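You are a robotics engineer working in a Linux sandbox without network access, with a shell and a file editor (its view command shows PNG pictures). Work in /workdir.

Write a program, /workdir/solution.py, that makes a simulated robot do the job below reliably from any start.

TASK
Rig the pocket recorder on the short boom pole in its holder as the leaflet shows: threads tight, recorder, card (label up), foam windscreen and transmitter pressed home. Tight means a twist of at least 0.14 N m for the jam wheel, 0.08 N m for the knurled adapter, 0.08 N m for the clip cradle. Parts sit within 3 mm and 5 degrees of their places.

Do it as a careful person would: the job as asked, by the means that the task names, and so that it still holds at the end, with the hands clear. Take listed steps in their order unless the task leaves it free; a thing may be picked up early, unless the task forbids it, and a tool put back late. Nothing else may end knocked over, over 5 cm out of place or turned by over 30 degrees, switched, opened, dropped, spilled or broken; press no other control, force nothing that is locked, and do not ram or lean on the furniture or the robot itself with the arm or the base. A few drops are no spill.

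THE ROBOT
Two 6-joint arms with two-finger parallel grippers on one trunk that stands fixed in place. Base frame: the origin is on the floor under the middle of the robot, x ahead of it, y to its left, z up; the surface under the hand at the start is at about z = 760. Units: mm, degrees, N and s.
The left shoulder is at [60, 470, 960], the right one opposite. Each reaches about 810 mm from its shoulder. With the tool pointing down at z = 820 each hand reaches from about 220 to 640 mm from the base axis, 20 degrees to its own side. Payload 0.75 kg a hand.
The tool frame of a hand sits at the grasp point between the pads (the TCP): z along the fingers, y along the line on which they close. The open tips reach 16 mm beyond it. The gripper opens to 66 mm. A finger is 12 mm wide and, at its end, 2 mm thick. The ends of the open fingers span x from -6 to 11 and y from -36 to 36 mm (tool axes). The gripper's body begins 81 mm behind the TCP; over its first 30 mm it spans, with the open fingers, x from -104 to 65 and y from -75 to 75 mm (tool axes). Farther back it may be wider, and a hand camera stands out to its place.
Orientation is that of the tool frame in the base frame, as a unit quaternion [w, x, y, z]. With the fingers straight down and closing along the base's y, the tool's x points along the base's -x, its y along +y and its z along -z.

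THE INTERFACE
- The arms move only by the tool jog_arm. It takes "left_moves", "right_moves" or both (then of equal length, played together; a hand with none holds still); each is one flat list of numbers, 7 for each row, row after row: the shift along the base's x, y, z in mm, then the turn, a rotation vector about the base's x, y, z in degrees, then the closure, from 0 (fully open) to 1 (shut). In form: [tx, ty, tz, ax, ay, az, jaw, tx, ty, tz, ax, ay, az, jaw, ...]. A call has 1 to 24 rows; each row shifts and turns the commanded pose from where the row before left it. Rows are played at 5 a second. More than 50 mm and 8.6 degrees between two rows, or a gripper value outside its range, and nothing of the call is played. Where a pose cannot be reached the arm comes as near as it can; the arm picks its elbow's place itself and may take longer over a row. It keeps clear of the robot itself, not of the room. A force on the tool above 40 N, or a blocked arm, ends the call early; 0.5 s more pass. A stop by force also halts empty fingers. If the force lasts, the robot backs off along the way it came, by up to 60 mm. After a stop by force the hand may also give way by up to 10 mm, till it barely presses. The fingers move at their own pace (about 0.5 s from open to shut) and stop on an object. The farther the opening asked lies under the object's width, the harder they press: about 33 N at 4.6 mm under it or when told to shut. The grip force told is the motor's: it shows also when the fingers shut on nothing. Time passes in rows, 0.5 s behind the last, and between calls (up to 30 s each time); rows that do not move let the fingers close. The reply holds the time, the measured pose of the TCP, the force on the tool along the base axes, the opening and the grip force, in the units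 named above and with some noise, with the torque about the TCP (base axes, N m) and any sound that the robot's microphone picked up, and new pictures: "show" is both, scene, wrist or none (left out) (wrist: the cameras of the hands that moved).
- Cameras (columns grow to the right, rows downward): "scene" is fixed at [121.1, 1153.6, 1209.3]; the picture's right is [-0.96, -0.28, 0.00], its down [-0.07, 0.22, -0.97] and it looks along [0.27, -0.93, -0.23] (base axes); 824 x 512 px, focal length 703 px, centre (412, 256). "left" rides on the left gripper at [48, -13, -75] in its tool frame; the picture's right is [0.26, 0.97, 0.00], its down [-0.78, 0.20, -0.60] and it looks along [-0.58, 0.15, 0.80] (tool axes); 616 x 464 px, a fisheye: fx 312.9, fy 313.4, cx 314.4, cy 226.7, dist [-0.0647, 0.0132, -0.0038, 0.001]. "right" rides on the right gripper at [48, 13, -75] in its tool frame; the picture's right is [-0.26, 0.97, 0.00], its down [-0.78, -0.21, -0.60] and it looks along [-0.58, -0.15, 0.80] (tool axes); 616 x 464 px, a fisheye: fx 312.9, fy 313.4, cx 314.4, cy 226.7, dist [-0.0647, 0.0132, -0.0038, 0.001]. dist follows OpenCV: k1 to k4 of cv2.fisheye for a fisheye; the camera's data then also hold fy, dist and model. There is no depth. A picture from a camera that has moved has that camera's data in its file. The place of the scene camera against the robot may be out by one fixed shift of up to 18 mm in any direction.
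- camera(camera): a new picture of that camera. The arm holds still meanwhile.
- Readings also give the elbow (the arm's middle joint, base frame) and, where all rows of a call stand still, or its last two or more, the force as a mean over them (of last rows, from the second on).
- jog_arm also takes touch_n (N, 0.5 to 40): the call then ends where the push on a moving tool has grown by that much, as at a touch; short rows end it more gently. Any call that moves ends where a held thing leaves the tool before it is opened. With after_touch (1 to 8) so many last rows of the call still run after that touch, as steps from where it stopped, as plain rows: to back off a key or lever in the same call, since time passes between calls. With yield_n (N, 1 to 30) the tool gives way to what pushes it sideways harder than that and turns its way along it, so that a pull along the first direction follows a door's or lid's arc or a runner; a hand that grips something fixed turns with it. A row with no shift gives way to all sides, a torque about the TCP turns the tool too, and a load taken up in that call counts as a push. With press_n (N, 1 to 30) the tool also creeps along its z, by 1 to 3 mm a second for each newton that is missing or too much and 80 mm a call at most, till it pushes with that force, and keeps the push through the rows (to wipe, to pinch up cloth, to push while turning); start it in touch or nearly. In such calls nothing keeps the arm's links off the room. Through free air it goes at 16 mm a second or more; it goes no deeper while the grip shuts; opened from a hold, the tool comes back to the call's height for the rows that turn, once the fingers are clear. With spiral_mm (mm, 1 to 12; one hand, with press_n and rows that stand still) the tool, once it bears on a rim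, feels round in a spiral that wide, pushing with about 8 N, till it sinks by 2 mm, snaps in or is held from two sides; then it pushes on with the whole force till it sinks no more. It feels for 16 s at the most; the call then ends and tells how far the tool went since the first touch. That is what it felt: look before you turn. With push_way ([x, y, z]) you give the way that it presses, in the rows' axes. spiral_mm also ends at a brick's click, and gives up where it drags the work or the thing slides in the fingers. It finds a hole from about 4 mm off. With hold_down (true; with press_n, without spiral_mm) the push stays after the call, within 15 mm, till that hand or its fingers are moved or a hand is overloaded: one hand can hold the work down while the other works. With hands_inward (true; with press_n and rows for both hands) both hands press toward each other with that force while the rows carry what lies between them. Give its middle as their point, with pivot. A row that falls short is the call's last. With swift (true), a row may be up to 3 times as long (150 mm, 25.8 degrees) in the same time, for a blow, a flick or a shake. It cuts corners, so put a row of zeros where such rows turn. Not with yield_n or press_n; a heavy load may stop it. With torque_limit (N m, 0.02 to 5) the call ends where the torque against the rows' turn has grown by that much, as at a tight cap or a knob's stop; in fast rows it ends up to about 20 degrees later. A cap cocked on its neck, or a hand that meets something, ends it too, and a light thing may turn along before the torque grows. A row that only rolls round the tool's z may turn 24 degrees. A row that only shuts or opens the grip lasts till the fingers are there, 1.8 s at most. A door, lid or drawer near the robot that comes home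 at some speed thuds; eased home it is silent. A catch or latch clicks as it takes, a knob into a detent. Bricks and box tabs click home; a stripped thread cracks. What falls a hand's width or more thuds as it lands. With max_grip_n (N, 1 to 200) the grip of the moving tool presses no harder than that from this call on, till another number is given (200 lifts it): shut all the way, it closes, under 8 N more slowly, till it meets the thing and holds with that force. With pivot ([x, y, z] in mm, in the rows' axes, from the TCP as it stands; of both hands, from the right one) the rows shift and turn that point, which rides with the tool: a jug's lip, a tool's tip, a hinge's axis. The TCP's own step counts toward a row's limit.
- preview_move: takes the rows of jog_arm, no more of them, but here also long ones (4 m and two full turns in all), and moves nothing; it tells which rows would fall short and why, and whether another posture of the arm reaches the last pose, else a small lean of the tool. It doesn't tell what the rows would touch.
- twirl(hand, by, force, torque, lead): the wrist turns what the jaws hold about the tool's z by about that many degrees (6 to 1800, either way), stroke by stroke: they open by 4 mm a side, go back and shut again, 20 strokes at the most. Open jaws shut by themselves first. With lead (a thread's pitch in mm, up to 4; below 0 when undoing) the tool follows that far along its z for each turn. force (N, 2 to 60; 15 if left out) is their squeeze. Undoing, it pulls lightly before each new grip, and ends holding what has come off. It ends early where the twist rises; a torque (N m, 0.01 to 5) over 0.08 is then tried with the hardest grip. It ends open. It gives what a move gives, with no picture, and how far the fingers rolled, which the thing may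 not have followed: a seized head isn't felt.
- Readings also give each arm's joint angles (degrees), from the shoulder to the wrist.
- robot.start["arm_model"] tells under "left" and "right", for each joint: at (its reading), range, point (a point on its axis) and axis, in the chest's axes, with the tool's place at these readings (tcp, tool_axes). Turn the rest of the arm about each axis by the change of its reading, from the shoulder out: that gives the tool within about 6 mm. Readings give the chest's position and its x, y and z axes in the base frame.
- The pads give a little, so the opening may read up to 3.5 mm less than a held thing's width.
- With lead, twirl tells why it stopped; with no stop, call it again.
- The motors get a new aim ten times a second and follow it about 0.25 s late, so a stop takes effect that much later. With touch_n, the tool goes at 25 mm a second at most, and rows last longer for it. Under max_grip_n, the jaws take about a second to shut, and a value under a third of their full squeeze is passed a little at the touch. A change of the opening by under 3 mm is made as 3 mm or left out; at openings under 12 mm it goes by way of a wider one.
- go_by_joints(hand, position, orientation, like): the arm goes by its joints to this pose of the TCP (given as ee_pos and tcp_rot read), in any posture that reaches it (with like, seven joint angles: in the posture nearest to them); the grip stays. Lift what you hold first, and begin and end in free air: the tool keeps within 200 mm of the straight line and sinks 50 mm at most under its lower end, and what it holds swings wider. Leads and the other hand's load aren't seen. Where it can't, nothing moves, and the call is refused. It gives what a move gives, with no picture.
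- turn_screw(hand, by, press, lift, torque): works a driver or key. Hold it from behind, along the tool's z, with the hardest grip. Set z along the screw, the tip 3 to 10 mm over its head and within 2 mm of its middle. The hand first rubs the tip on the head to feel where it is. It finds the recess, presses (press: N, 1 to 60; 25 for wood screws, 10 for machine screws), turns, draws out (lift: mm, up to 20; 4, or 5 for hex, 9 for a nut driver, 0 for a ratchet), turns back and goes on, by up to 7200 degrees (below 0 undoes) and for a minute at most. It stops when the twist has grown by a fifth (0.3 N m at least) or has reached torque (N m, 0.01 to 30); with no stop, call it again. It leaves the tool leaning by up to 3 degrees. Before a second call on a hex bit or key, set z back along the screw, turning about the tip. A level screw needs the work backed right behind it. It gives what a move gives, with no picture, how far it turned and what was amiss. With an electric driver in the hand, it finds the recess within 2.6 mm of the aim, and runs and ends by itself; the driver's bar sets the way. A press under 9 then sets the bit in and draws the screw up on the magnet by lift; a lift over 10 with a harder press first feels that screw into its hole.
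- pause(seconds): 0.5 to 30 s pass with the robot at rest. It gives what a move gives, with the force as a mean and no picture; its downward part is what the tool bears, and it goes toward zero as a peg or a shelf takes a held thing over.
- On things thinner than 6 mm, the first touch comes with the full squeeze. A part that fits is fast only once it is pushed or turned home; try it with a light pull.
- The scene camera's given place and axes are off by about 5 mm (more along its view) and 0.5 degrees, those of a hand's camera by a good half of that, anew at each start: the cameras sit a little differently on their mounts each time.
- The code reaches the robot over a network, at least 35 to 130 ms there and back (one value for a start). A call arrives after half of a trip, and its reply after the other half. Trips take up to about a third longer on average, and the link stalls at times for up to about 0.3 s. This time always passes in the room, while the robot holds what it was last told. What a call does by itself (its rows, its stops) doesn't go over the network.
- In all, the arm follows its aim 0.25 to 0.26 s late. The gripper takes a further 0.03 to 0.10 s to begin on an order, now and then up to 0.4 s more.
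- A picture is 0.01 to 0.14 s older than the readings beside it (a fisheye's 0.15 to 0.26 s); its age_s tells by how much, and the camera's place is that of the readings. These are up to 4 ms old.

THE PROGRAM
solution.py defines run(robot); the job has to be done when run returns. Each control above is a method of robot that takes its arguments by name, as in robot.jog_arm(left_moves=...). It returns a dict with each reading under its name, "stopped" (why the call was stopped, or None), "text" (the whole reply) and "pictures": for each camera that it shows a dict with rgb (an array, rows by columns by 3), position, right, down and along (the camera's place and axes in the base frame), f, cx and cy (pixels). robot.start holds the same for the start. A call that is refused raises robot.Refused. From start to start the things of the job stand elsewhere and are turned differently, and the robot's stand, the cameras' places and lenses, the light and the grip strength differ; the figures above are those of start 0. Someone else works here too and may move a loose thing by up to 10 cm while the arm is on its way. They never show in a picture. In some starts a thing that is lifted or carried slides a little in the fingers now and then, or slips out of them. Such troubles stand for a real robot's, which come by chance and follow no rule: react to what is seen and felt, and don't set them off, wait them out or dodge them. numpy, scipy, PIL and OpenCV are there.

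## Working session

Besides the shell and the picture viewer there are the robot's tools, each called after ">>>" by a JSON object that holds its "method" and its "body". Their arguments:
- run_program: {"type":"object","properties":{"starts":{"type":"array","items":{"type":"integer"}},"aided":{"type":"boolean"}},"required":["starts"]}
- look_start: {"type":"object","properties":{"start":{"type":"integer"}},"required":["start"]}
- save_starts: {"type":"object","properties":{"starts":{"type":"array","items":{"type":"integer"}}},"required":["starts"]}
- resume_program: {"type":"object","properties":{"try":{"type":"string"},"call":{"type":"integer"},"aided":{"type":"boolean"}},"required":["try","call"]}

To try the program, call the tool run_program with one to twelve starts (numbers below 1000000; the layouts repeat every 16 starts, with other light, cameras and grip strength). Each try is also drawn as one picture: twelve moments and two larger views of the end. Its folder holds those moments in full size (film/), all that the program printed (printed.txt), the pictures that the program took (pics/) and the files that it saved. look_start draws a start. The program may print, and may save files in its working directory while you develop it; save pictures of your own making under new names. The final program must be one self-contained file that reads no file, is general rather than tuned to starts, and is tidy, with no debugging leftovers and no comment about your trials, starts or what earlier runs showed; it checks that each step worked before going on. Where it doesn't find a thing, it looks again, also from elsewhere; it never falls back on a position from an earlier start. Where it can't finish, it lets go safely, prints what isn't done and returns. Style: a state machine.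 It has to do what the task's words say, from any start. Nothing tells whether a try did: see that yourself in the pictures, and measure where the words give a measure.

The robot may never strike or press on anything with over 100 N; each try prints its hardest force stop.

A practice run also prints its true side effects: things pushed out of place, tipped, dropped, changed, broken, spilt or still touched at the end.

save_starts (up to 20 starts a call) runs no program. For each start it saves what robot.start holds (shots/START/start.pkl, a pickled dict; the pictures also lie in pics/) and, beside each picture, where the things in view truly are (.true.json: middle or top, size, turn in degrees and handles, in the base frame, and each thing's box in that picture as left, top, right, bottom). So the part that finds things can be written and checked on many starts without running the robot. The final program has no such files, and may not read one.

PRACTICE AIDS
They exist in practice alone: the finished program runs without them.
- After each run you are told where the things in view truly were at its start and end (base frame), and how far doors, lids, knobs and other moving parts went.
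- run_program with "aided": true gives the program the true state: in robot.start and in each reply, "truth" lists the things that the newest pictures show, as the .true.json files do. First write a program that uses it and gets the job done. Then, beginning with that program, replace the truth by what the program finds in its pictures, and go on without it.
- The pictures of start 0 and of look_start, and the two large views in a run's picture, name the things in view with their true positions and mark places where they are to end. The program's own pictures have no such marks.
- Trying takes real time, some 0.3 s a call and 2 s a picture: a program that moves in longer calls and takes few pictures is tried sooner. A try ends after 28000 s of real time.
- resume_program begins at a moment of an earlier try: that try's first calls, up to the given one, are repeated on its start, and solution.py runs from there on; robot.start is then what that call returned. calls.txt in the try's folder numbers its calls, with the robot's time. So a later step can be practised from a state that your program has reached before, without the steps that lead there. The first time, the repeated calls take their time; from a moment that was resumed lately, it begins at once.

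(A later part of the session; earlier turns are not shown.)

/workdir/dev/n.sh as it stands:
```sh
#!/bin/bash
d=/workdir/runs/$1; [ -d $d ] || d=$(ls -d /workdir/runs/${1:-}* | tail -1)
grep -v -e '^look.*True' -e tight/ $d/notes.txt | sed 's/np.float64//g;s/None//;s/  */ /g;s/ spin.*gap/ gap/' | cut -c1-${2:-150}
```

```bash
cd /workdir/dev; ./n.sh 052_start49 170 | grep -n CHECKPOINT;  ./n.sh 052_start49 170 | awk '/plan foam/{f=1} f' | head -120
```

```text
1:CHECKPOINT 0 find the parts t=0
10:CHECKPOINT 39 start the wheel t=55
28:CHECKPOINT 87 tighten the wheel t=135
44:CHECKPOINT 229 start the adapter t=374
57:CHECKPOINT 279 start the adapter t=457
79:CHECKPOINT 352 tighten the adapter t=574
92:CHECKPOINT 468 start the cradle t=761
117:CHECKPOINT 548 tighten the cradle t=895
140:CHECKPOINT 663 set in the recorder t=1038
154:CHECKPOINT 702 press the recorder home t=1087
168:CHECKPOINT 723 set in the card t=1114
193:CHECKPOINT 768 press the card home t=1183
219:CHECKPOINT 808 press the card home t=1238
230:CHECKPOINT 845 keep the rig tight t=1294
239:CHECKPOINT 867 set on the foam t=1321
302:CHECKPOINT 978 set on the foam t=1493
360:CHECKPOINT 1087 set on the foam t=1649
383:CHECKPOINT 1131 press the foam home t=1716
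399:CHECKPOINT 1157 set in the transmitter t=1751
425:CHECKPOINT 1203 press the transmitter home t=1818
450:CHECKPOINT 1261 leave the rig tight t=1912
plan foam right grip [ 0. -1. -0.2] [ 0. -0.2 1. ] 58.0 direct 
refit foam [-0.4 -0.3 0. 0.8 0.5 -0.5] 0.72 1.0 TRUTH [-1.7 -1.1 0.2] tilt 89/90
take foam [ 0.1 -0.6 -0. -0.1 0.5 -0.1] [-4.1 -0.7 0.8]
inspect foam [-0.4 -0.5 -2.4 -0.1 -0. 0.3] 0.72 0.73 38.2 TRUTH [-0.5 -1.7 0.2] tilt 89/90
inspect foam [-0.4 0.9 0.6 0.3 0.1 -0.1] 0.63 0.71 38.2 TRUTH [-0.4 -1.7 1.3] tilt 90/89
sight [ 0.4 0.7 0.4 -0.2 -0. 0. ] 0.52 0.99
inspect foam [ 0.3 -0.6 -0.4 -0.3 -0. 0.1] 0.64 0.73 38.2 TRUTH [-0.2 -1.9 1.2] tilt 90/90
sight [ 0. 0.1 0.1 -0.1 -0. 0. ] 0.55 0.97
inspect foam [-0.1 0.1 0.2 0.8 0. 0. ] 0.59 0.72 38.2 TRUTH [-1.3 -2.3 0.9] tilt 90/90
sight [ 0. 0.1 0.1 -0. -0. 0. ] 0.55 0.98
near 903 [ 0.6 -0.1 27.6 0.3 -0.6 1.2] F [3.1 1.2 0.1] 38.2
enter 0 0 904 [-0.9 0.1 27. 0.5 -0.6 0.7] F [-1.8 -1.3 -1.4] 38.4
enter 0.75 0 905 [-1. 0.2 26.7 0.5 -0.3 0.9] F [-0.1 -1.2 0.4] 38.4
enter 2.5 0 906 [-0.7 -0.1 26.6 0.5 -0.3 1. ] F [ 0.2 -2. -0.4] 38.4
enter 2.5 1 907 [-0.6 -0.3 26.5 0.4 -0.2 1.1] F [ 1. -4.3 1.5] 38.4
enter 2.5 2 908 [ 0.4 -0.1 26.2 0.3 -0.7 1.3] F [ 1.4 -1.6 -0.6] 38.4
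enter 3.5 1 909 [-0.7 -0.1 26.2 0.3 -0.3 1.2] F [ 1.9 -2.9 0.8] 38.2
enter 3.5 0 910 [-0.7 -0.2 26.1 0.3 -0.5 1.1] F [-1. -4.6 -0.2] 38.2
inspect foam [ 0. 0.3 -0. 0.2 -0.1 0.1] 0.61 0.73 38.2 TRUTH [-0.5 -2.3 1.2] tilt 90/90
sight [-0. 0. 0. 0. -0. 0.] 0.55 0.98
inspect foam [ 0.2 -0.4 -0.2 0.1 -0.1 0.1] 0.57 0.73 38.2 TRUTH [-0.5 -1.3 0.7] tilt 91/89
sight [ 0. 0. 0.1 0. -0. 0. ] 0.53 0.98
near 925 [-0.3 -0.2 27.2 1.9 -0.2 0.5] F [-0.5 -0.2 -0.9] 38.2
enter 0 0 926 [ 0.5 -0.2 26.5 2.1 -0.3 0.7] F [ 0.3 -1. 0. ] 38.4
enter 0 0 927 [ 0.8 -0.2 26.5 2.2 -0.3 0.8] F [3.6 1.2 0.5] 38.4
enter 0.75 0 928 [ 0.9 0.2 26.4 2.4 -0.2 0.7] F [4.2 0. 1.1] 38.2
enter 2.5 0 929 [ 0.8 0.2 26.2 2.5 -0.1 0.7] F [ 4. -1.5 0.3] 38.4
enter 2.5 1 930 [ 0.1 -0.1 26.1 2.6 0.1 0.7] F [ 4.6 -1.4 0.7] 38.4
enter 2.5 2 931 [ 0.8 -0.3 26.4 2.6 -0. 0.9] F [ 3. -2.2 -1.1] 38.4
enter 3.5 1 932 [ 0.3 -0.4 26.2 2.8 0.2 0.9] F [ 1. -2.6 -1.3] 38.2
enter 3.5 0 933 [ 0.3 -0.5 26.2 2.8 0.1 0.8] F [ 0. -4. 0.1] 38.2
inspect foam [-0.1 0.6 0.2 0.3 -0. 0.1] 0.63 0.73 38.2 TRUTH [-0.6 -2.4 0.4] tilt 90/91
sight [-1.1 -0.2 -0.1 0. 0. 0.1] 0.42 0.99
inspect foam [ 0.1 -0.3 -0. 0. 0. 0.1] 0.53 0.72 38.2 TRUTH [-0.7 -1.6 0.2] tilt 90/91
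sight [ 0.1 -0.1 -0. 0. 0. 0.1] 0.43 0.98
near 945 [-0.3 -0.6 28.8 -0.6 -0.7 2.1] F [2.1 1. 0.1] 38.2
enter 0 0 946 [ 0.8 -1.2 27.7 -1.2 -0.9 2.8] F [-2.4 -2.5 -1. ] 38.2
enter 0 0 947 [-0.5 -1.3 27.6 -1.2 -0.8 2.5] F [ 0.1 -0.3 0.1] 38.4
enter 0.75 0 948 [-0.1 -1.1 27.4 -1.1 -0.8 2.6] F [ 0.1 -2.2 1.3] 38.4
enter 2.5 0 949 [ 0.4 -1.4 27. -1. -0.9 2.7] F [ 0.8 -2.7 -1.1] 38.2
enter 2.5 1 950 [ 0.6 -1.3 27. -0.9 -0.8 2.7] F [ 2.3 -2.5 0.3] 38.4
enter 2.5 2 951 [ 1.6 -1.3 27. -0.9 -1.1 2.9] F [-0.2 -3.5 0.2] 38.4
enter 3.5 1 952 [ 0.4 -0.8 26.7 -0.7 -0.9 2.7] F [-1.5 -4.6 0. ] 38.4
enter 3.5 0 953 [ 0.4 -0.7 26.7 -0.7 -0.9 2.6] F [ 0.1 -4.1 -0.1] 38.2
inspect foam [-0.1 0.4 0.1 0.3 0. 0.1] 0.64 0.72 38.2 TRUTH [-0.3 -2.3 0.4] tilt 90/90
sight [-0.1 -0.2 -0.1 -0. 0. 0.1] 0.44 0.98
inspect foam [ 0.1 -0.5 -0.1 0.1 -0. -0. ] 0.61 0.72 38.2 TRUTH [-0.5 -1.5 -0.2] tilt 90/91
sight [ 0.1 -0.2 -0.1 -0. 0. 0.1] 0.46 0.98
near 967 [ 1.1 2.5 29.7 1. -0.2 1.2] F [-1.2 -1.4 0.3] 38.2
enter 0 0 968 [ 4.2 3.1 26.9 0.2 -0.4 2.6] F [ 0.7 -1.6 0.7] 38.4
enter 0 0 969 [ 2.7 1.8 27.4 -1.3 -0.6 2.8] F [-1.7 -2.8 -1.1] 38.2
enter 0.75 0 970 [ 1.3 1.6 27.4 -1.4 -0.6 2.5] F [-1.3 -1.5 -1.9] 38.4
enter 2.5 0 971 [ 1. 1.8 27. -1.3 -0.5 2.4] F [-4.4 -4.8 -2. ] 38.4
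enter 2.5 1 972 [ 3.5 1.4 27.2 -2.2 -0.7 3.4] F [ 0.4 -3.4 -0.5] 38.2
enter 2.5 2 973 [ 3.5 1.5 27.2 -2.5 -1.1 3.4] F [ 0.2 -3.5 -0.7] 38.4
enter 3.5 1 974 [ 2.1 1.4 26.8 -2.5 -1. 3.1] F [ 0. -4.9 -0.8] 38.4
enter 3.5 0 975 [ 1.8 1.5 26.7 -2.5 -1. 3. ] F [ 0.5 -4. -0.7] 38.2
TROUBLE 977 set on the foam the foam did not go into its place 
 TRUE foam windscreen [496.0, -222.0, 918.0] -1.0 93
CHECKPOINT 978 set on the foam t=1493
inspect foam [-0.2 1. 0.3 0.1 -0.1 -0.1] 0.66 0.72 38.2 TRUTH [-0.5 -1.9 0.9] tilt 90/91
sight [ 0.4 -0. 0. -0. 0. 0.2] 0.5 1.0
inspect foam [ 0.2 -0. -0.2 1. -0. 0.2] 0.64 0.73 38.2 TRUTH [-0.2 -2.2 1. ] tilt 91/91
sight [ 0.3 0.3 0.2 0. -0. 0.2] 0.54 0.94
inspect foam [ 0.2 -0.7 -0.2 -0.4 -0.3 -0. ] 0.65 0.73 38.2 TRUTH [-0. -1.9 0.5] tilt 90/91
sight [-0. -0.5 -0.1 -0. -0. 0.2] 0.55 0.98
near 994 [ 0.5 0. 31.9 0.5 -0.1 0.8] F [1.6 0.1 0.3] 38.2
enter 0 0 995 [-0.1 -0.1 26.8 0.5 -0.2 1.2] F [-0.2 -2. -0.3] 38.2
enter 0 0 996 [ 0.1 0.2 26.6 0.8 -0.4 1.1] F [ 0.9 -1.1 -1. ] 38.2
enter 0.75 0 997 [ 0.1 0.3 26.5 0.8 -0.4 1.1] F [3.7 0.3 0.8] 38.2
enter 2.5 0 998 [ 0.2 0.2 26.3 0.8 -0.4 1.2] F [ 5.4 -0.3 0.5] 38.4
enter 2.5 1 999 [-0.3 -0. 26.3 0.8 -0.3 1.1] F [ 1.3 -2.9 -0.7] 38.4
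enter 2.5 2 1000 [ 0. -0.1 26.2 0.7 -0.6 1.3] F [-1.8 -3.8 -0.8] 38.4
enter 3.5 1 1001 [-0. 0.2 26.2 0.9 -0.2 1.2] F [-0.5 -3.8 0.5] 38.4
enter 3.5 0 1002 [-0.2 0.2 26.1 0.9 -0.1 1.3] F [-1. -4.7 -0.5] 38.4
inspect foam [-0.2 0.5 0.2 0.5 0.1 0.3] 0.67 0.73 38.2 TRUTH [-0.4 -1.9 0.8] tilt 91/91
sight [-0. -0.2 -0.1 -0. -0. 0.2] 0.56 0.99
inspect foam [ 0.2 -0.5 -0.2 -0.4 -0.1 -0.1] 0.65 0.73 38.2 TRUTH [-0.1 -1.7 0.1] tilt 89/92
sight [ 0. -0.1 -0. -0. -0. 0.1] 0.57 0.97
near 1017 [-0.2 0.8 30.7 -0.3 -0.4 1.3] F [-0.1 -0.6 -0.7] 38.2
enter 0 0 1018 [ 1.7 0.7 27. -1. -0.9 2.4] F [ 0. -1.8 1.5] 38.4
enter 0 0 1019 [ 0.9 1. 27.3 -0.8 -1. 2. ] F [ 1.5 1.4 -0.5] 38.4
enter 0.75 0 1020 [ 1.5 0.1 27.3 -1.9 -1.2 2.6] F [ 1.4 -1.2 -0.2] 38.4
enter 2.5 0 1021 [ 1. 0.2 26.8 -1.8 -1.1 2.5] F [-0.7 -2.8 -0.5] 38.4
enter 2.5 1 1022 [-0.2 0.6 26.9 -1.9 -0.7 2.3] F [-1. -2.7 0.7] 38.4
enter 2.5 2 1023 [ 0.9 0.4 27.1 -2.7 -1. 2.9] F [-2.6 -4.1 -1.3] 38.4
enter 3.5 1 1024 [ 0.1 0.6 26.7 -2.7 -0.9 2.7] F [-1.9 -4.5 -0.6] 38.4
enter 3.5 0 1025 [-0.3 0.7 26.8 -2.7 -0.9 2.6] F [-2.9 -5.8 -1.4] 38.4
inspect foam [-0.2 0.5 0.1 0.4 0.1 0.2] 0.69 0.73 38.2 TRUTH [-0.6 -1.7 0.9] tilt 90/91
sight [-0.6 -0.5 -0.2 -0. 0. 0.2] 0.51 0.99
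inspect foam [ 0.1 -0.4 -0.1 -0.2 -0.1 -0.1] 0.68 0.73 38.2 TRUTH [-1.1 -2.2 -0. ] tilt 89/92
sight [0.2 0. 0.1 0. 0. 0.2] 0.53 0.98
near 1040 [-2.1 -0.8 30. -1.3 -0.5 1.1] F [0.6 0. 0.8] 38.2
enter 0 0 1041 [ 0.4 -0.8 27.9 -1.6 -0.7 2.1] F [ 1.5 -0.7 -0.2] 38.4
enter 0 0 1042 [-0.4 -0.7 27.8 -1.4 -0.8 1.7] F [-1.3 -1.4 -0.1] 38.4
enter 0.75 0 1043 [-0.1 -0.6 27.6 -1.3 -0.7 1.8] F [2.2 0.2 0.3] 38.4
enter 2.5 0 1044 [-0.7 -0.4 27.3 -1.2 -0.6 1.7] F [-0.4 -2.9 -1.3] 38.4
enter 2.5 1 1045 [-0.2 -1.1 27.4 -1.9 -0.8 2.1] F [-3.6 -5.2 -2.6] 38.4
enter 2.5 2 1046 [ 1.3 -0.5 27.2 -1.9 -1.1 2.4] F [-0.9 -3. -1.1] 38.4
enter 3.5 1 1047 [ 1. -0.9 27. -2.4 -0.9 2.7] F [ 2.1 -3.9 -0.6] 38.4
enter 3.5 0 1048 [-0.2 -0.9 27.1 -2.2 -0.8 2.3] F [ 0.2 -4.2 -1.5] 38.4
inspect foam [-0. 0.2 0.1 0.1 -0. 0.1] 0.67 0.73 38.2 TRUTH [-0.7 -2.5 0.4] tilt 90/91
sight [ 0.5 0.1 0. -0. -0. -0.1] 0.58 0.99
inspect foam [ 0.1 -0.2 -0.1 -0. -0. -0. ] 0.7 0.73 38.2 TRUTH [-0.5 -2. -0.2] tilt 89/92
sight [-0.1 -0.1 -0. 0. -0. -0. ] 0.58 0.98
near 1063 [ 1.2 2.2 29.4 -1.2 -0.6 1.3] F [-5.4 -3.4 -1.4] 38.2
enter 0 0 1064 [ 1.7 2.6 27.2 -2. -0.8 2. ] F [-3.7 -4.3 -0.7] 38.4
enter 0 0 1065 [ 1.9 1.7 27.4 -3.1 -1. 2.5] F [-3.7 -3.7 -0.2] 38.2
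enter 0.75 0 1066 [ 1.7 2.1 27.1 -2.9 -0.9 2.4] F [-0.7 -1.9 -0.9] 38.2
enter 2.5 0 1067 [ 1.1 1.9 27.1 -2.8 -0.6 2.3] F [-0.8 -3.6 -0.7] 38.4
enter 2.5 1 1068 [ 1.7 1.6 27. -3.5 -0.7 2.7] F [-2.4 -4.9 -1.2] 38.4
enter 2.5 2 1069 [ 2.9 2.1 26.7 -3.6 -0.8 3.1] F [ 0.9 -3.7 -0.3] 38.4
enter 3.5 1 1070 [ 2.7 2.2 26.6 -4.2 -0.7 3.2] F [-0.2 -4.9 -1.9] 38.4
enter 3.5 0 1071 [ 1.7 2.5 26.5 -4. -0.7 3. ] F [ 0.5 -4.4 -0.6] 38.4
TROUBLE 1073 set on the foam the foam did not go into its place 
inspect foam [-0.2 -0. -0. 0.1 0.3 0. ] 0.76 0.73 38.2 TRUTH [-1.4 -1.7 -0.7] tilt 90/91
 TRUE foam windscreen [433.0, -259.0, 792.0] -91.0 90
CHECKPOINT 1087 set on the foam t=1649
find foam 238 (array([ -5.5, -160.3, 21.1]), array([-0., 1., -0.]), 0.57, 'TRUTH [-1.5 -1.6 0. ] tilt 90/90')
squarely 0.79
```

```bash
cd /workdir/dev; for s in 48 51 53 54 55 56 57; do echo "== $s"; ./n.sh 052_start$s 170 | awk '/set on the foam/{f=1} /set in the transmitter/{f=0} f' | grep -E "^(near|enter|press|TROUBLE| TRUE foam| call)" | head -24; done
```

```text
== 48
near 968 [-1. -1.5 28.8 2.6 -0.3 0.5] F [ 0.3 -0.5 -2.4] 57.1
enter 0 0 969 [-0.2 -0.2 25.6 3.4 -0.5 0.7] F [ 2.3 1.6 -0.1] 57.1
enter 0 0 970 [-1.2 -0.1 25.9 3.4 -0.3 0.5] F [1.1 0.3 0. ] 57.1
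enter 0.75 0 971 [-0.7 -0.3 25.5 3.6 -0.4 0.6] F [-0.5 -0.1 -1.4] 57.1
enter 2.5 0 972 [-1.1 0.1 22.4 3.9 -0.3 0.9] F [ 1.8 -1. -0.1] 57.1
enter 2.5 0 973 [-0.7 0.4 19.3 -0.2 0.2 0.2] F [-3.2 -3.5 -1.3] 57.1
 TRUE foam windscreen [537.0, -207.0, 919.0] 180.0 89
press 1.25 977 [-0.3 0.6 16.5 0. 0.2 0.1] F [-7. -4. -1.3] 57.1
press 1.25 978 [-0.3 0.8 12.5 0.1 0.5 0.1] F [-8.3 -4.8 -1.8] 57.1
press 1.25 979 [-0.2 0.8 10.3 0. 0.1 -0.1] F [-8. -4.4 -0.8] 57.1
press 1.25 980 [-0.2 1. 8. 0. 0. -0. ] F [-7.2 -3.9 -1.6] 57.1
press 1.25 981 [-0.4 0.7 4. -0.1 0.3 0. ] F [-7.1 -4.4 -1.1] 57.1
press 1.25 982 [-0.3 0.6 2.8 -0.1 0.1 0. ] F [-7.3 -5.3 -1.2] 57.1
press 1.25 983 [-0.2 0.9 1.3 -0.1 0.2 0.1] F [-2.4 -3.5 0.4] 57.1
press 1.25 984 [-0.2 0.6 1.4 -0.2 -0.1 -0.1] F [-5.9 -4.3 0.5] 57.1
press 2.35 985 [-0. 0.7 0.9 -0. -0.1 -0. ] F [-3.7 -3.7 0.3] 57.1
press 3.45 986 [0.1 0.8 0.5 0. 0.1 0.1] F [-3.5 -4.5 0.8] 57.1
press 4.55 987 [0.2 0.7 0.3 0. 0.1 0.1] F [-3.8 -6.9 -0.5] 57.1
 call 988 jog_arm ['heard: snap']
press 5.65 988 [ 0.1 0.5 -0.5 -0.1 -0. 0.2] F [-1.9 -7.9 -0.2] 57.1
 TRUE foam windscreen [537.0, -188.0, 918.0] 179.0 90
== 51
near 755 [-0.1 -0.1 28.7 0.8 -0.3 0.5] F [4.4 1.7 0.1] 57.0
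enter 0 0 756 [-2. -0.4 25.3 0.6 -0.2 0.4] F [-1.3 -1.6 -1.5] 57.0
enter 0 0 757 [-0.7 0.1 23.8 0.9 -0.5 0.7] F [2.1 0.3 0.8] 57.0
enter 0 0 758 [-1.2 0.1 24.4 0.7 -0.4 0.6] F [ 0.1 0. -0.6] 57.0
enter 0.75 0 759 [-1.6 0.2 24.3 0.7 -0.3 0.5] F [-2.2 0.1 -0.2] 57.0
enter 2.5 0 760 [-1.9 0.1 24.3 0.3 0. 0.7] F [-0.9 -2.3 -0.5] 57.0
enter 2.5 1 761 [-1.6 -0.1 22.3 0.1 -0.2 1. ] F [ 2.1 -1. -0.5] 57.0
enter 2.5 1 762 [-1.2 1.3 15.3 -0.1 0.2 0.1] F [-4.8 -2.3 -1.1] 57.0
 TRUE foam windscreen [488.0, -254.0, 919.0] -179.0 89
press 1.25 766 [-0.9 0.7 10.5 0. 0.2 -0.1] F [-5.6 -3.2 -0.5] 57.0
press 1.25 767 [-0.8 1.1 4.8 -0.1 0.5 -0.2] F [-4.9 -3.3 -0.2] 57.0
press 1.25 768 [-0.5 1. 1.3 0. 0.1 0.1] F [ 0.5 -1.4 1.8] 57.0
press 1.25 769 [-0.3 0.7 1.2 -0.3 -0.1 -0. ] F [-6.7 -4.4 -1.2] 57.0
press 2.35 770 [ 0. 0.7 0.8 -0.2 -0.1 0.1] F [ 0. -3.4 2. ] 57.0
 call 771 jog_arm ['heard: snap']
press 3.45 771 [-0. 0.5 0.3 -0. -0.2 0. ] F [-3.4 -4.7 -0.3] 57.0
 TRUE foam windscreen [489.0, -239.0, 918.0] 180.0 90
== 53
near 1001 [ 0.1 -0.1 28. 0.8 -1.1 2.1] F [-1.4 -0.5 -0.5] 57.0
enter 0 0 1002 [ 0.8 0.5 27.2 1.1 -1.2 2.3] F [1.2 0.1 0.4] 57.0
enter 0 0 1003 [ 0.8 0.5 27.2 1.1 -1.2 2.3] F [3.6 3. 0.7] 57.0
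enter 0.75 0 1004 [-1.1 -0.3 27.3 1. -1. 1.9] F [-2. -1.7 -2. ] 57.0
enter 2.5 0 1005 [-2.1 0.5 24.7 1.3 -0.8 2. ] F [ 0. -2.7 0.1] 57.0
enter 2.5 0 1006 [-0.3 0.8 22.7 1.5 -1.1 2.7] F [3.4 1.2 0.6] 57.0
enter 2.5 0 1007 [ 0.1 0.7 18.9 0.2 -0.2 0.2] F [-8. -5.9 -1.4] 57.0
 TRUE foam windscreen [486.0, -108.0, 918.0] 180.0 90
press 1.25 1011 [-0. 0.8 14.7 0.2 0.1 0. ] F [-7.3 -6.6 -1.9] 57.0
press 1.25 1012 [-0.1 0.6 10.4 0.1 0.1 -0. ] F [-4.7 -5.2 -1. ] 57.0
press 1.25 1013 [-0.1 0.9 7.5 0.1 -0.1 -0. ] F [-7.5 -6.3 -0.1] 57.0
press 1.25 1014 [ 0.1 0.9 3.5 0.2 -0.1 0. ] F [-7.4 -5.7 -2.2] 57.0
press 1.25 1015 [ 0.2 0.7 0.8 0.1 -0.1 0.1] F [-9. -7.2 -2.1] 57.0
press 1.25 1016 [ 0.3 0.7 0.7 -0.1 -0. 0. ] F [-8.3 -7.9 -1.1] 57.0
press 2.35 1017 [ 0.7 0.9 0.5 0. -0.1 0.1] F [ 1.4 -2.7 0. ] 57.0
press 3.45 1018 [ 1.1 0.8 0.3 0. -0.2 0.2] F [ 0.8 -3.8 2.4] 57.0
press 4.55 1019 [ 1. 0.9 0.3 0. -0.1 0.2] F [ -8.8 -10.9 -0.7] 57.0
 call 1020 jog_arm ['heard: snap']
press 5.65 1020 [ 0.6 0.8 -0.7 0. -0.1 0. ] F [ -8.5 -12.5 -3.1] 57.0
 TRUE foam windscreen [487.0, -89.0, 918.0] 180.0 90
== 54
near 801 [ 0. -0.5 30.1 0.9 -0.1 0.5] F [ 2.2 1. -0.6] 57.2
enter 0 0 802 [-0.1 0.1 25.4 1.4 -0.2 0.8] F [3.3 0.5 0.6] 57.2
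enter 0 0 803 [-0.2 0.2 25.3 1.4 -0.2 0.8] F [ 1.9 0.5 -0.9] 57.2
enter 0.75 0 804 [-0.2 0.2 25.3 1.4 -0.2 0.8] F [ 5.6 0.8 -0.2] 57.2
enter 2.5 0 805 [-1.3 0.6 23. 1.6 -0.1 0.7] F [ 0.7 -0.4 -0.8] 57.2
enter 2.5 0 806 [-1. 0.6 22.2 1.7 -0.2 0.8] F [ 1.8 -0.4 -0.4] 57.2
enter 2.5 0 807 [-0.8 1.4 18. 0.1 0.2 0.3] F [-5.7 -4.1 -0.9] 57.2
 TRUE foam windscreen [488.0, -257.0, 919.0] -180.0 90
press 1.25 811 [-0.5 0.6 13.5 0.1 -0.2 0. ] F [-5.1 -2.9 -1. ] 57.2
press 1.25 812 [-0.4 1.1 10. 0. -0.1 -0. ] F [-5.9 -3.2 -1.3] 57.2
press 1.25 813 [-0.7 1.1 7.1 0.3 -0. -0.1] F [-6.8 -3.2 0.5] 57.2
press 1.25 814 [-0.6 1. 3.4 0. 0.1 0.1] F [-6.4 -3.6 -1.2] 57.2
press 1.25 815 [-0.4 1.3 2.5 0.2 0.1 0.1] F [-5.7 -3.6 -0.7] 57.2
press 1.25 816 [-0.3 0.9 0.7 0. 0.1 -0.1] F [-6.7 -4.8 -0.4] 57.2
press 1.25 817 [0.5 0.8 0.3 0.1 0.1 0.1] F [ 3. -1.1 1. ] 57.2
press 2.35 818 [ 0.4 0.5 0.3 -0. -0.2 0.1] F [ 2.1 -2.6 1.3] 57.2
press 3.45 819 [-0.2 0.7 0.3 -0. -0.2 -0.1] F [-4.7 -5. -1.2] 57.2
press 4.55 820 [-0.5 1.7 0.2 -0.1 0. -0.2] F [-5.3 -6.3 -6. ] 57.2
press 5.65 821 [-0.2 0.6 0.1 -0. 0.2 0. ] F [ 1.8 -4.1 2.9] 57.2
 call 822 jog_arm ['heard: snap']
press 6.75 822 [ 0.2 0.8 -0.6 0.1 0. 0.1] F [-2. -6. 0.6] 57.2
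 TRUE foam windscreen [489.0, -238.0, 918.0] 180.0 90
== 55
near 821 [-0.4 0.2 29.7 0.8 -0.7 1.8] F [ 0.1 0.4 -0.7] 56.9
enter 0 0 822 [ 0.7 -0. 24.6 0.6 -0.8 3. ] F [1.4 0.8 0.6] 56.9
enter 0 0 823 [ 0.7 -0.1 24.4 0.7 -1.4 2.8] F [ 1.2 -0.8 -0.7] 56.9
enter 0.75 0 824 [ 0.4 -0. 23.7 0.9 -1.3 2.9] F [ 1.4 -0.7 0.6] 56.9
enter 0.75 0 825 [ 0.4 0.2 23.4 1. -1.2 2.9] F [-0.8 -2.1 0.8] 56.9
enter 2.5 0 826 [ 0. 0.5 22.7 1. -1.2 2.9] F [-1.4 -3.4 0.3] 56.9
enter 2.5 0 827 [-0.5 1.6 15.8 0.4 0.3 0.5] F [-6.1 -4.1 -0.9] 56.9
 TRUE foam windscreen [490.0, -154.0, 919.0] -179.0 90
press 1.25 831 [-0.2 1.3 9.2 0.2 0.2 0.3] F [-6.8 -4.2 -1.1] 56.9
press 1.25 832 [-0.3 1.2 4.3 -0. 0.4 0.5] F [-4. -4.1 0.7] 56.9
press 1.25 833 [ 0.3 1.4 0.7 0. -0.1 0.2] F [-7. -7.6 -0.5] 56.9
press 1.25 834 [ 0.7 1. 0.2 -0.1 -0.1 0.3] F [-5.3 -6.7 0.6] 56.9
press 2.35 835 [ 0.7 1.1 0. -0.1 -0.2 0.2] F [-4.2 -6.4 0.5] 56.9
 call 836 jog_arm ['heard: snap']
press 3.45 836 [ 0.8 1.1 -0.7 0. -0.2 0. ] F [-7.1 -8.7 1.6] 56.9
 TRUE foam windscreen [490.0, -138.0, 918.0] -179.0 90
== 56
near 890 [-0.3 0.1 30.5 2.5 -1.6 1.6] F [-2.4 -1.9 -0.3] 57.2
enter 0 0 891 [-0.4 0.4 30.5 2.5 -1.6 1.6] F [-5.9 -4.1 -0.5] 57.2
enter 0 0 892 [ 0.3 0.8 25.9 2.4 -2.2 2.4] F [-6.3 -5.4 0. ] 57.2
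enter 0.75 0 893 [ 0.4 1. 25.7 2.4 -2.2 2.4] F [-0.6 -0.9 -0.3] 57.2
enter 2.5 0 894 [-1.5 1.4 22.8 2.5 -2.1 2.6] F [3. 1.5 0.5] 57.2
enter 2.5 0 895 [-0.3 0.8 17.8 0.2 0.1 0.4] F [-7.2 -6.6 -0.6] 57.2
 TRUE foam windscreen [487.0, -7.0, 918.0] -180.0 91
press 1.25 899 [-0.6 0.6 13. 0.3 0.2 0.1] F [-7.7 -7.1 0.9] 57.2
press 1.25 900 [-0.6 0.8 8.2 0.2 0.3 0.2] F [-7.3 -7.5 -0.7] 57.2
press 1.25 901 [-0.4 0.6 4.3 0. -0. 0.3] F [-8.1 -8.7 0.2] 57.2
press 1.25 902 [ 0.2 0.6 0.9 -0.1 0. 0.4] F [-8.8 -9.5 -0.1] 57.2
press 1.25 903 [ 0.7 0.7 0.6 0.1 -0.1 0.1] F [-6.8 -9.6 1.7] 57.2
press 2.35 904 [ 1. 0.7 0.2 0. -0.1 0.2] F [ -9. -12.6 1.3] 57.2
 call 905 jog_arm ['heard: snap']
press 3.45 905 [ 0.8 1. -0.7 -0.2 -0.1 0.2] F [-10.3 -13.7 0.3] 57.2
 TRUE foam windscreen [488.0, 11.0, 918.0] -180.0 90
== 57
near 844 [ 0.5 -0.1 28.9 1.8 -0.4 0.1] F [ 2.5 0. -1.1] 56.9
enter 0 0 845 [-1.6 0.1 24.2 1.8 -0. -0. ] F [-0.1 -0.6 -0.7] 56.9
enter 0 0 846 [-1.5 0. 24.2 1.7 0.1 0.1] F [-0.4 -0.9 -0.6] 56.9
enter 0.75 0 847 [-1.5 0.2 23.8 1.7 -0. 0.1] F [-2.2 -1.1 -0.7] 56.9
enter 2.5 0 848 [-0.6 0.1 22.3 1.7 0.2 0.5] F [ 3.6 0.3 -1.1] 56.9
enter 2.5 0 849 [-0.2 0.9 15.6 0.3 0.4 0.2] F [-3.4 -3.3 -0.2] 56.9
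 TRUE foam windscreen [437.0, -304.0, 919.0] -180.0 90
press 1.25 853 [-0. 0.2 9.8 0.2 0.4 0.1] F [-4.4 -2.3 0.1] 56.9
press 1.25 854 [-0.2 0.4 5.2 0.1 0.6 0.2] F [-3.8 -3.3 0.5] 56.9
press 1.25 855 [-0.4 1. 1.7 -0. 0.3 0.2] F [-2.7 -2.5 -0.5] 56.9
press 1.25 856 [-0. 0.8 1. -0.1 0. 0. ] F [-3.2 -4.9 0.6] 56.9
press 2.35 857 [ 0.4 0.5 0.7 -0.1 0. 0.1] F [-2.3 -4.6 1.6] 56.9
press 3.45 858 [ 0.2 0.6 0.7 -0.1 0.1 0.1] F [ 1.2 -4.6 0.6] 56.9
press 4.55 859 [-0. 0.6 0.5 -0.1 0.1 0.1] F [ 0.5 -5.5 1. ] 56.9
 call 860 jog_arm ['heard: snap']
press 5.65 860 [ 0.3 0.9 -0.3 0.1 0.1 0.2] F [-0.2 -8. 4.5] 56.9
 TRUE foam windscreen [438.0, -289.0, 918.0] 180.0 90
```

```bash
cd /workdir/dev; for s in 48 51 ; do echo "== $s"; ./n.sh 052_start$s 170 | awk '/set on the foam/{f=1} /^enter/{f=0} f' | head -24; done; ./n.sh 052_start49 170 | sed -n 360,383p; grep -n "foam" ../src/*.py | grep -v "^../src/85\|^../src/70"
```

```text
== 48
CHECKPOINT 931 set on the foam t=1426
find foam 245 (array([ 50.6, -301.1, 21.3]), array([-0., 1., 0.]), 0.53, 'TRUTH [-0.4 -1.3 0.3] tilt 89/90')
squarely 0.83
front 1.310926
plan foam right grip [ 0. -1. -0.2] [-0. 0.2 -1. ] 58.0 direct 
refit foam [ 0. -0.6 0.3 0.8 -0.1 0.2] 0.61 1.0 TRUTH [-0.1 -1.3 -0.6] tilt 90/90
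take foam [-0. 1.4 0.3 0.4 0.3 -0.3] [-5.6 -0.7 0.8]
inspect foam [ 0.4 -0.1 -0.9 -1.6 -0.5 0.1] 0.75 0.73 37.8 TRUTH [-0.5 -1. -0.3] tilt 89/90
inspect foam [-0.2 -1.2 0.2 -1.7 0.2 -0.1] 0.83 0.73 37.8 TRUTH [ 0.3 -0.3 -0.2] tilt 87/91
sight [ 0. 0. 0. -0. -0. 0.] 0.0 0.0
inspect foam [ 0.3 2.1 -0.4 3.1 0.1 -0.3] 0.82 0.78 57.1 TRUTH [ 0.4 -0.3 1.4] tilt 93/93
sight [-0.2 0.1 -0.2 -0. -0. 0. ] 0.63 0.07
inspect foam [-0. 0.1 0. 0.2 0.1 -0.1] 0.87 0.78 57.1 TRUTH [0.1 0.2 1.3] tilt 91/90
sight [-0.2 0.1 -0.2 -0. -0. 0. ] 0.68 0.06
near 968 [-1. -1.5 28.8 2.6 -0.3 0.5] F [ 0.3 -0.5 -2.4] 57.1
== 51
CHECKPOINT 725 set on the foam t=1153
find foam 244 (array([ 50.3, -301.2, 22. ]), array([-0., 1., -0.]), 0.65, 'TRUTH [-0.7 -1.2 0.8] tilt 90/90')
squarely 0.66
front 0.94298124
plan foam right grip [ 0. -1. -0.2] [-0. 0.2 -1. ] 58.0 direct 
refit foam [-0.2 0.7 0.1 -0.2 -0.1 0.4] 0.7 1.0 TRUTH [-0.6 -1.5 1.5] tilt 90/90
take foam [ 1. 0.1 -0.4 0. -0.2 -0.1] [0.4 0.9 1.5]
inspect foam [ 0.2 -2.3 -0.3 -1.5 -0.1 0.1] 0.76 0.72 38.2 TRUTH [-0.5 -1.2 -0.2] tilt 88/90
inspect foam [-0.1 -1. 0.2 -1.2 0.1 -0.1] 0.75 0.72 38.2 TRUTH [0.4 0.1 0.3] tilt 89/92
sight [ 0. 0. 0. 0. -0. -0.] 0.0 0.0
inspect foam [ 0.2 1.6 -0.3 2.4 0.1 -0.3] 0.87 0.77 56.8 TRUTH [1.4 0.6 0.8] tilt 92/93
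sight [-0.3 -0.2 0. 0. -0. 0. ] 0.62 0.07
inspect foam [ 0. 0.6 -0.1 0.9 0. -0.2] 0.84 0.77 57.0 TRUTH [0.2 0.5 1.4] tilt 91/90
sight [-0.2 -0.3 0.1 0. -0. 0. ] 0.66 0.06
near 755 [-0.1 -0.1 28.7 0.8 -0.3 0.5] F [4.4 1.7 0.1] 57.0
CHECKPOINT 1087 set on the foam t=1649
find foam 238 (array([ -5.5, -160.3, 21.1]), array([-0., 1., -0.]), 0.57, 'TRUTH [-1.5 -1.6 0. ] tilt 90/90')
squarely 0.79
front 1.8498101
plan foam right grip [ 0. -1. -0.] [ 0. -0. 1.] 58.0 direct 
refit foam [ 0.2 0.4 -0.2 -0.6 -0.4 0.4] 0.56 1.0 TRUTH [-1.6 -1.5 0.7] tilt 89/90
take foam [-0.6 0.8 -0.4 0.3 -0. -0.1] [1.1 0. 1.9]
inspect foam [-0.1 -1.6 -1.9 -1.4 0.4 0.4] 0.74 0.71 38.0 TRUTH [-1.9 -1. 0.2] tilt 87/89
inspect foam [-0.3 0.3 0.3 -1.1 0.4 0. ] 0.72 0.7 38.4 TRUTH [-0.1 0.2 1.2] tilt 89/93
sight [ 0.1 0.1 0.2 -0. -0. 0. ] 0.58 1.0
inspect foam [ 0.4 -0.2 -0.1 -0.1 -0.8 -0.3] 0.78 0.76 56.6 TRUTH [0. 0.2 1.4] tilt 90/94
sight [ 0. -0. -0. -0. 0. -0.] 0.6 1.0
inspect foam [-0.2 0.6 0.4 1.1 0.4 0.1] 0.74 0.76 57.1 TRUTH [-0.7 -0.3 0.9] tilt 91/93
sight [ 0.1 -0. 0. 0. -0. -0. ] 0.6 1.0
near 1122 [ 0.1 -0.2 28.4 0.5 -0.1 1.3] F [2.9 1.2 0.3] 57.1
enter 0 0 1123 [-1.2 0.5 25. 1.5 -0.4 0.9] F [ 0.3 -0.2 -0.2] 57.1
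enter 0 0 1124 [-0.6 0.3 25.5 1.3 -0.3 1.2] F [3.3 1.7 1.4] 57.1
enter 0.75 0 1125 [-0.7 0.4 24.2 1.5 -0.2 1.2] F [2.9 1.1 0.4] 57.1
enter 0.75 0 1126 [-0.2 0.4 23.8 1.6 -0.3 1.4] F [3.9 2.2 0.8] 57.1
enter 2.5 0 1127 [-1.6 0.4 22.3 1.5 -0.1 1.3] F [-1.8 -2.1 -0.8] 57.1
enter 2.5 0 1128 [-1.4 0.4 17.9 -0. 0.2 -0.1] F [-5.6 -6.1 -2.6] 57.1
inspect foam [ 0.1 0.4 0.1 0.6 -0.1 -0.1] 0.77 0.76 57.1 TRUTH [-0.5 -0.7 1.1] tilt 91/93
 TRUE foam windscreen [492.0, -204.0, 918.0] -178.0 93
CHECKPOINT 1131 press the foam home t=1716
../src/40_shapes.py:119:    "foam": [Piece(rounded((-29.1, 29.1), (-21.2, 21.2), (0, 48), 11.9), "pale"),
../src/40_shapes.py:125:WIDTHS = {"wheel": 47.0, "adapter": 18.0, "cradle": 58.4, "recorder": 52.0, "card": 2.1, "foam": 58.0,
../src/40_shapes.py:134:    """Seen from the hand, foam is squashed, flat faces glare and the adapter's far rim gives no edge end-on."""
../src/40_shapes.py:137:    if name == "foam":
../src/48_finding.py:7:       "card": [EZ], "foam": [EY], "transmitter": [EY]}
../src/48_finding.py:9:FALLEN_UPS = {"wheel": [EY], "adapter": [], "recorder": [EY, -EZ, EX, -EX], "card": [EY], "foam": [EZ, EX],
../src/48_finding.py:13:BELIEVED = {"wheel": 0.45, "adapter": 0.33, "cradle": 0.33, "recorder": 0.48, "card": 0.38, "foam": 0.4, "transmitter": 0.42}
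../src/48_finding.py:17:FRONTS = {"card": ((0.0, 1.05, 21.0), EY), "foam": ((0.0, 0.0, 0.0), -EZ), "transmitter": ((0.0, 8.1, 37.0), EY)}
../src/48_finding.py:21:    """Whether white print, or the sharp near rim of the foam's mouth, shows on the expected side."""
../src/48_finding.py:25:    if name == "foam":
../src/50_room.py:10:          "foam": [((-29, 29), (-21, 21), (0, 48))],
../src/55_hand.py:113:        return (0.38 * width if name == "foam" else max(0.4, width - 6.0)) < self.gap < width + 3.5
../src/60_bench.py:179:        for name in ("wheel", "transmitter", "cradle", "recorder", "foam", "adapter", "card"):
../src/60_bench.py:206:        pole = [(SHAPES["holder"][1:], self.parts["holder"])] * (name in ("cradle", "recorder", "foam"))
../src/60_bench.py:266:        """The outlines do not tell where the foam's mouth and the labels are: look for them on both sides.
../src/90_machine.py:17:    "keep the rig tight": (Rigger.keep_tight, (False,), "set on the foam", "set in the recorder"),
../src/90_machine.py:18:    "set on the foam": (Rigger.insert, ("foam",), "press the foam home", None),
../src/90_machine.py:19:    "press the foam home": (Rigger.press_home, ("foam",), "set in the transmitter", "set on the foam"),
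```

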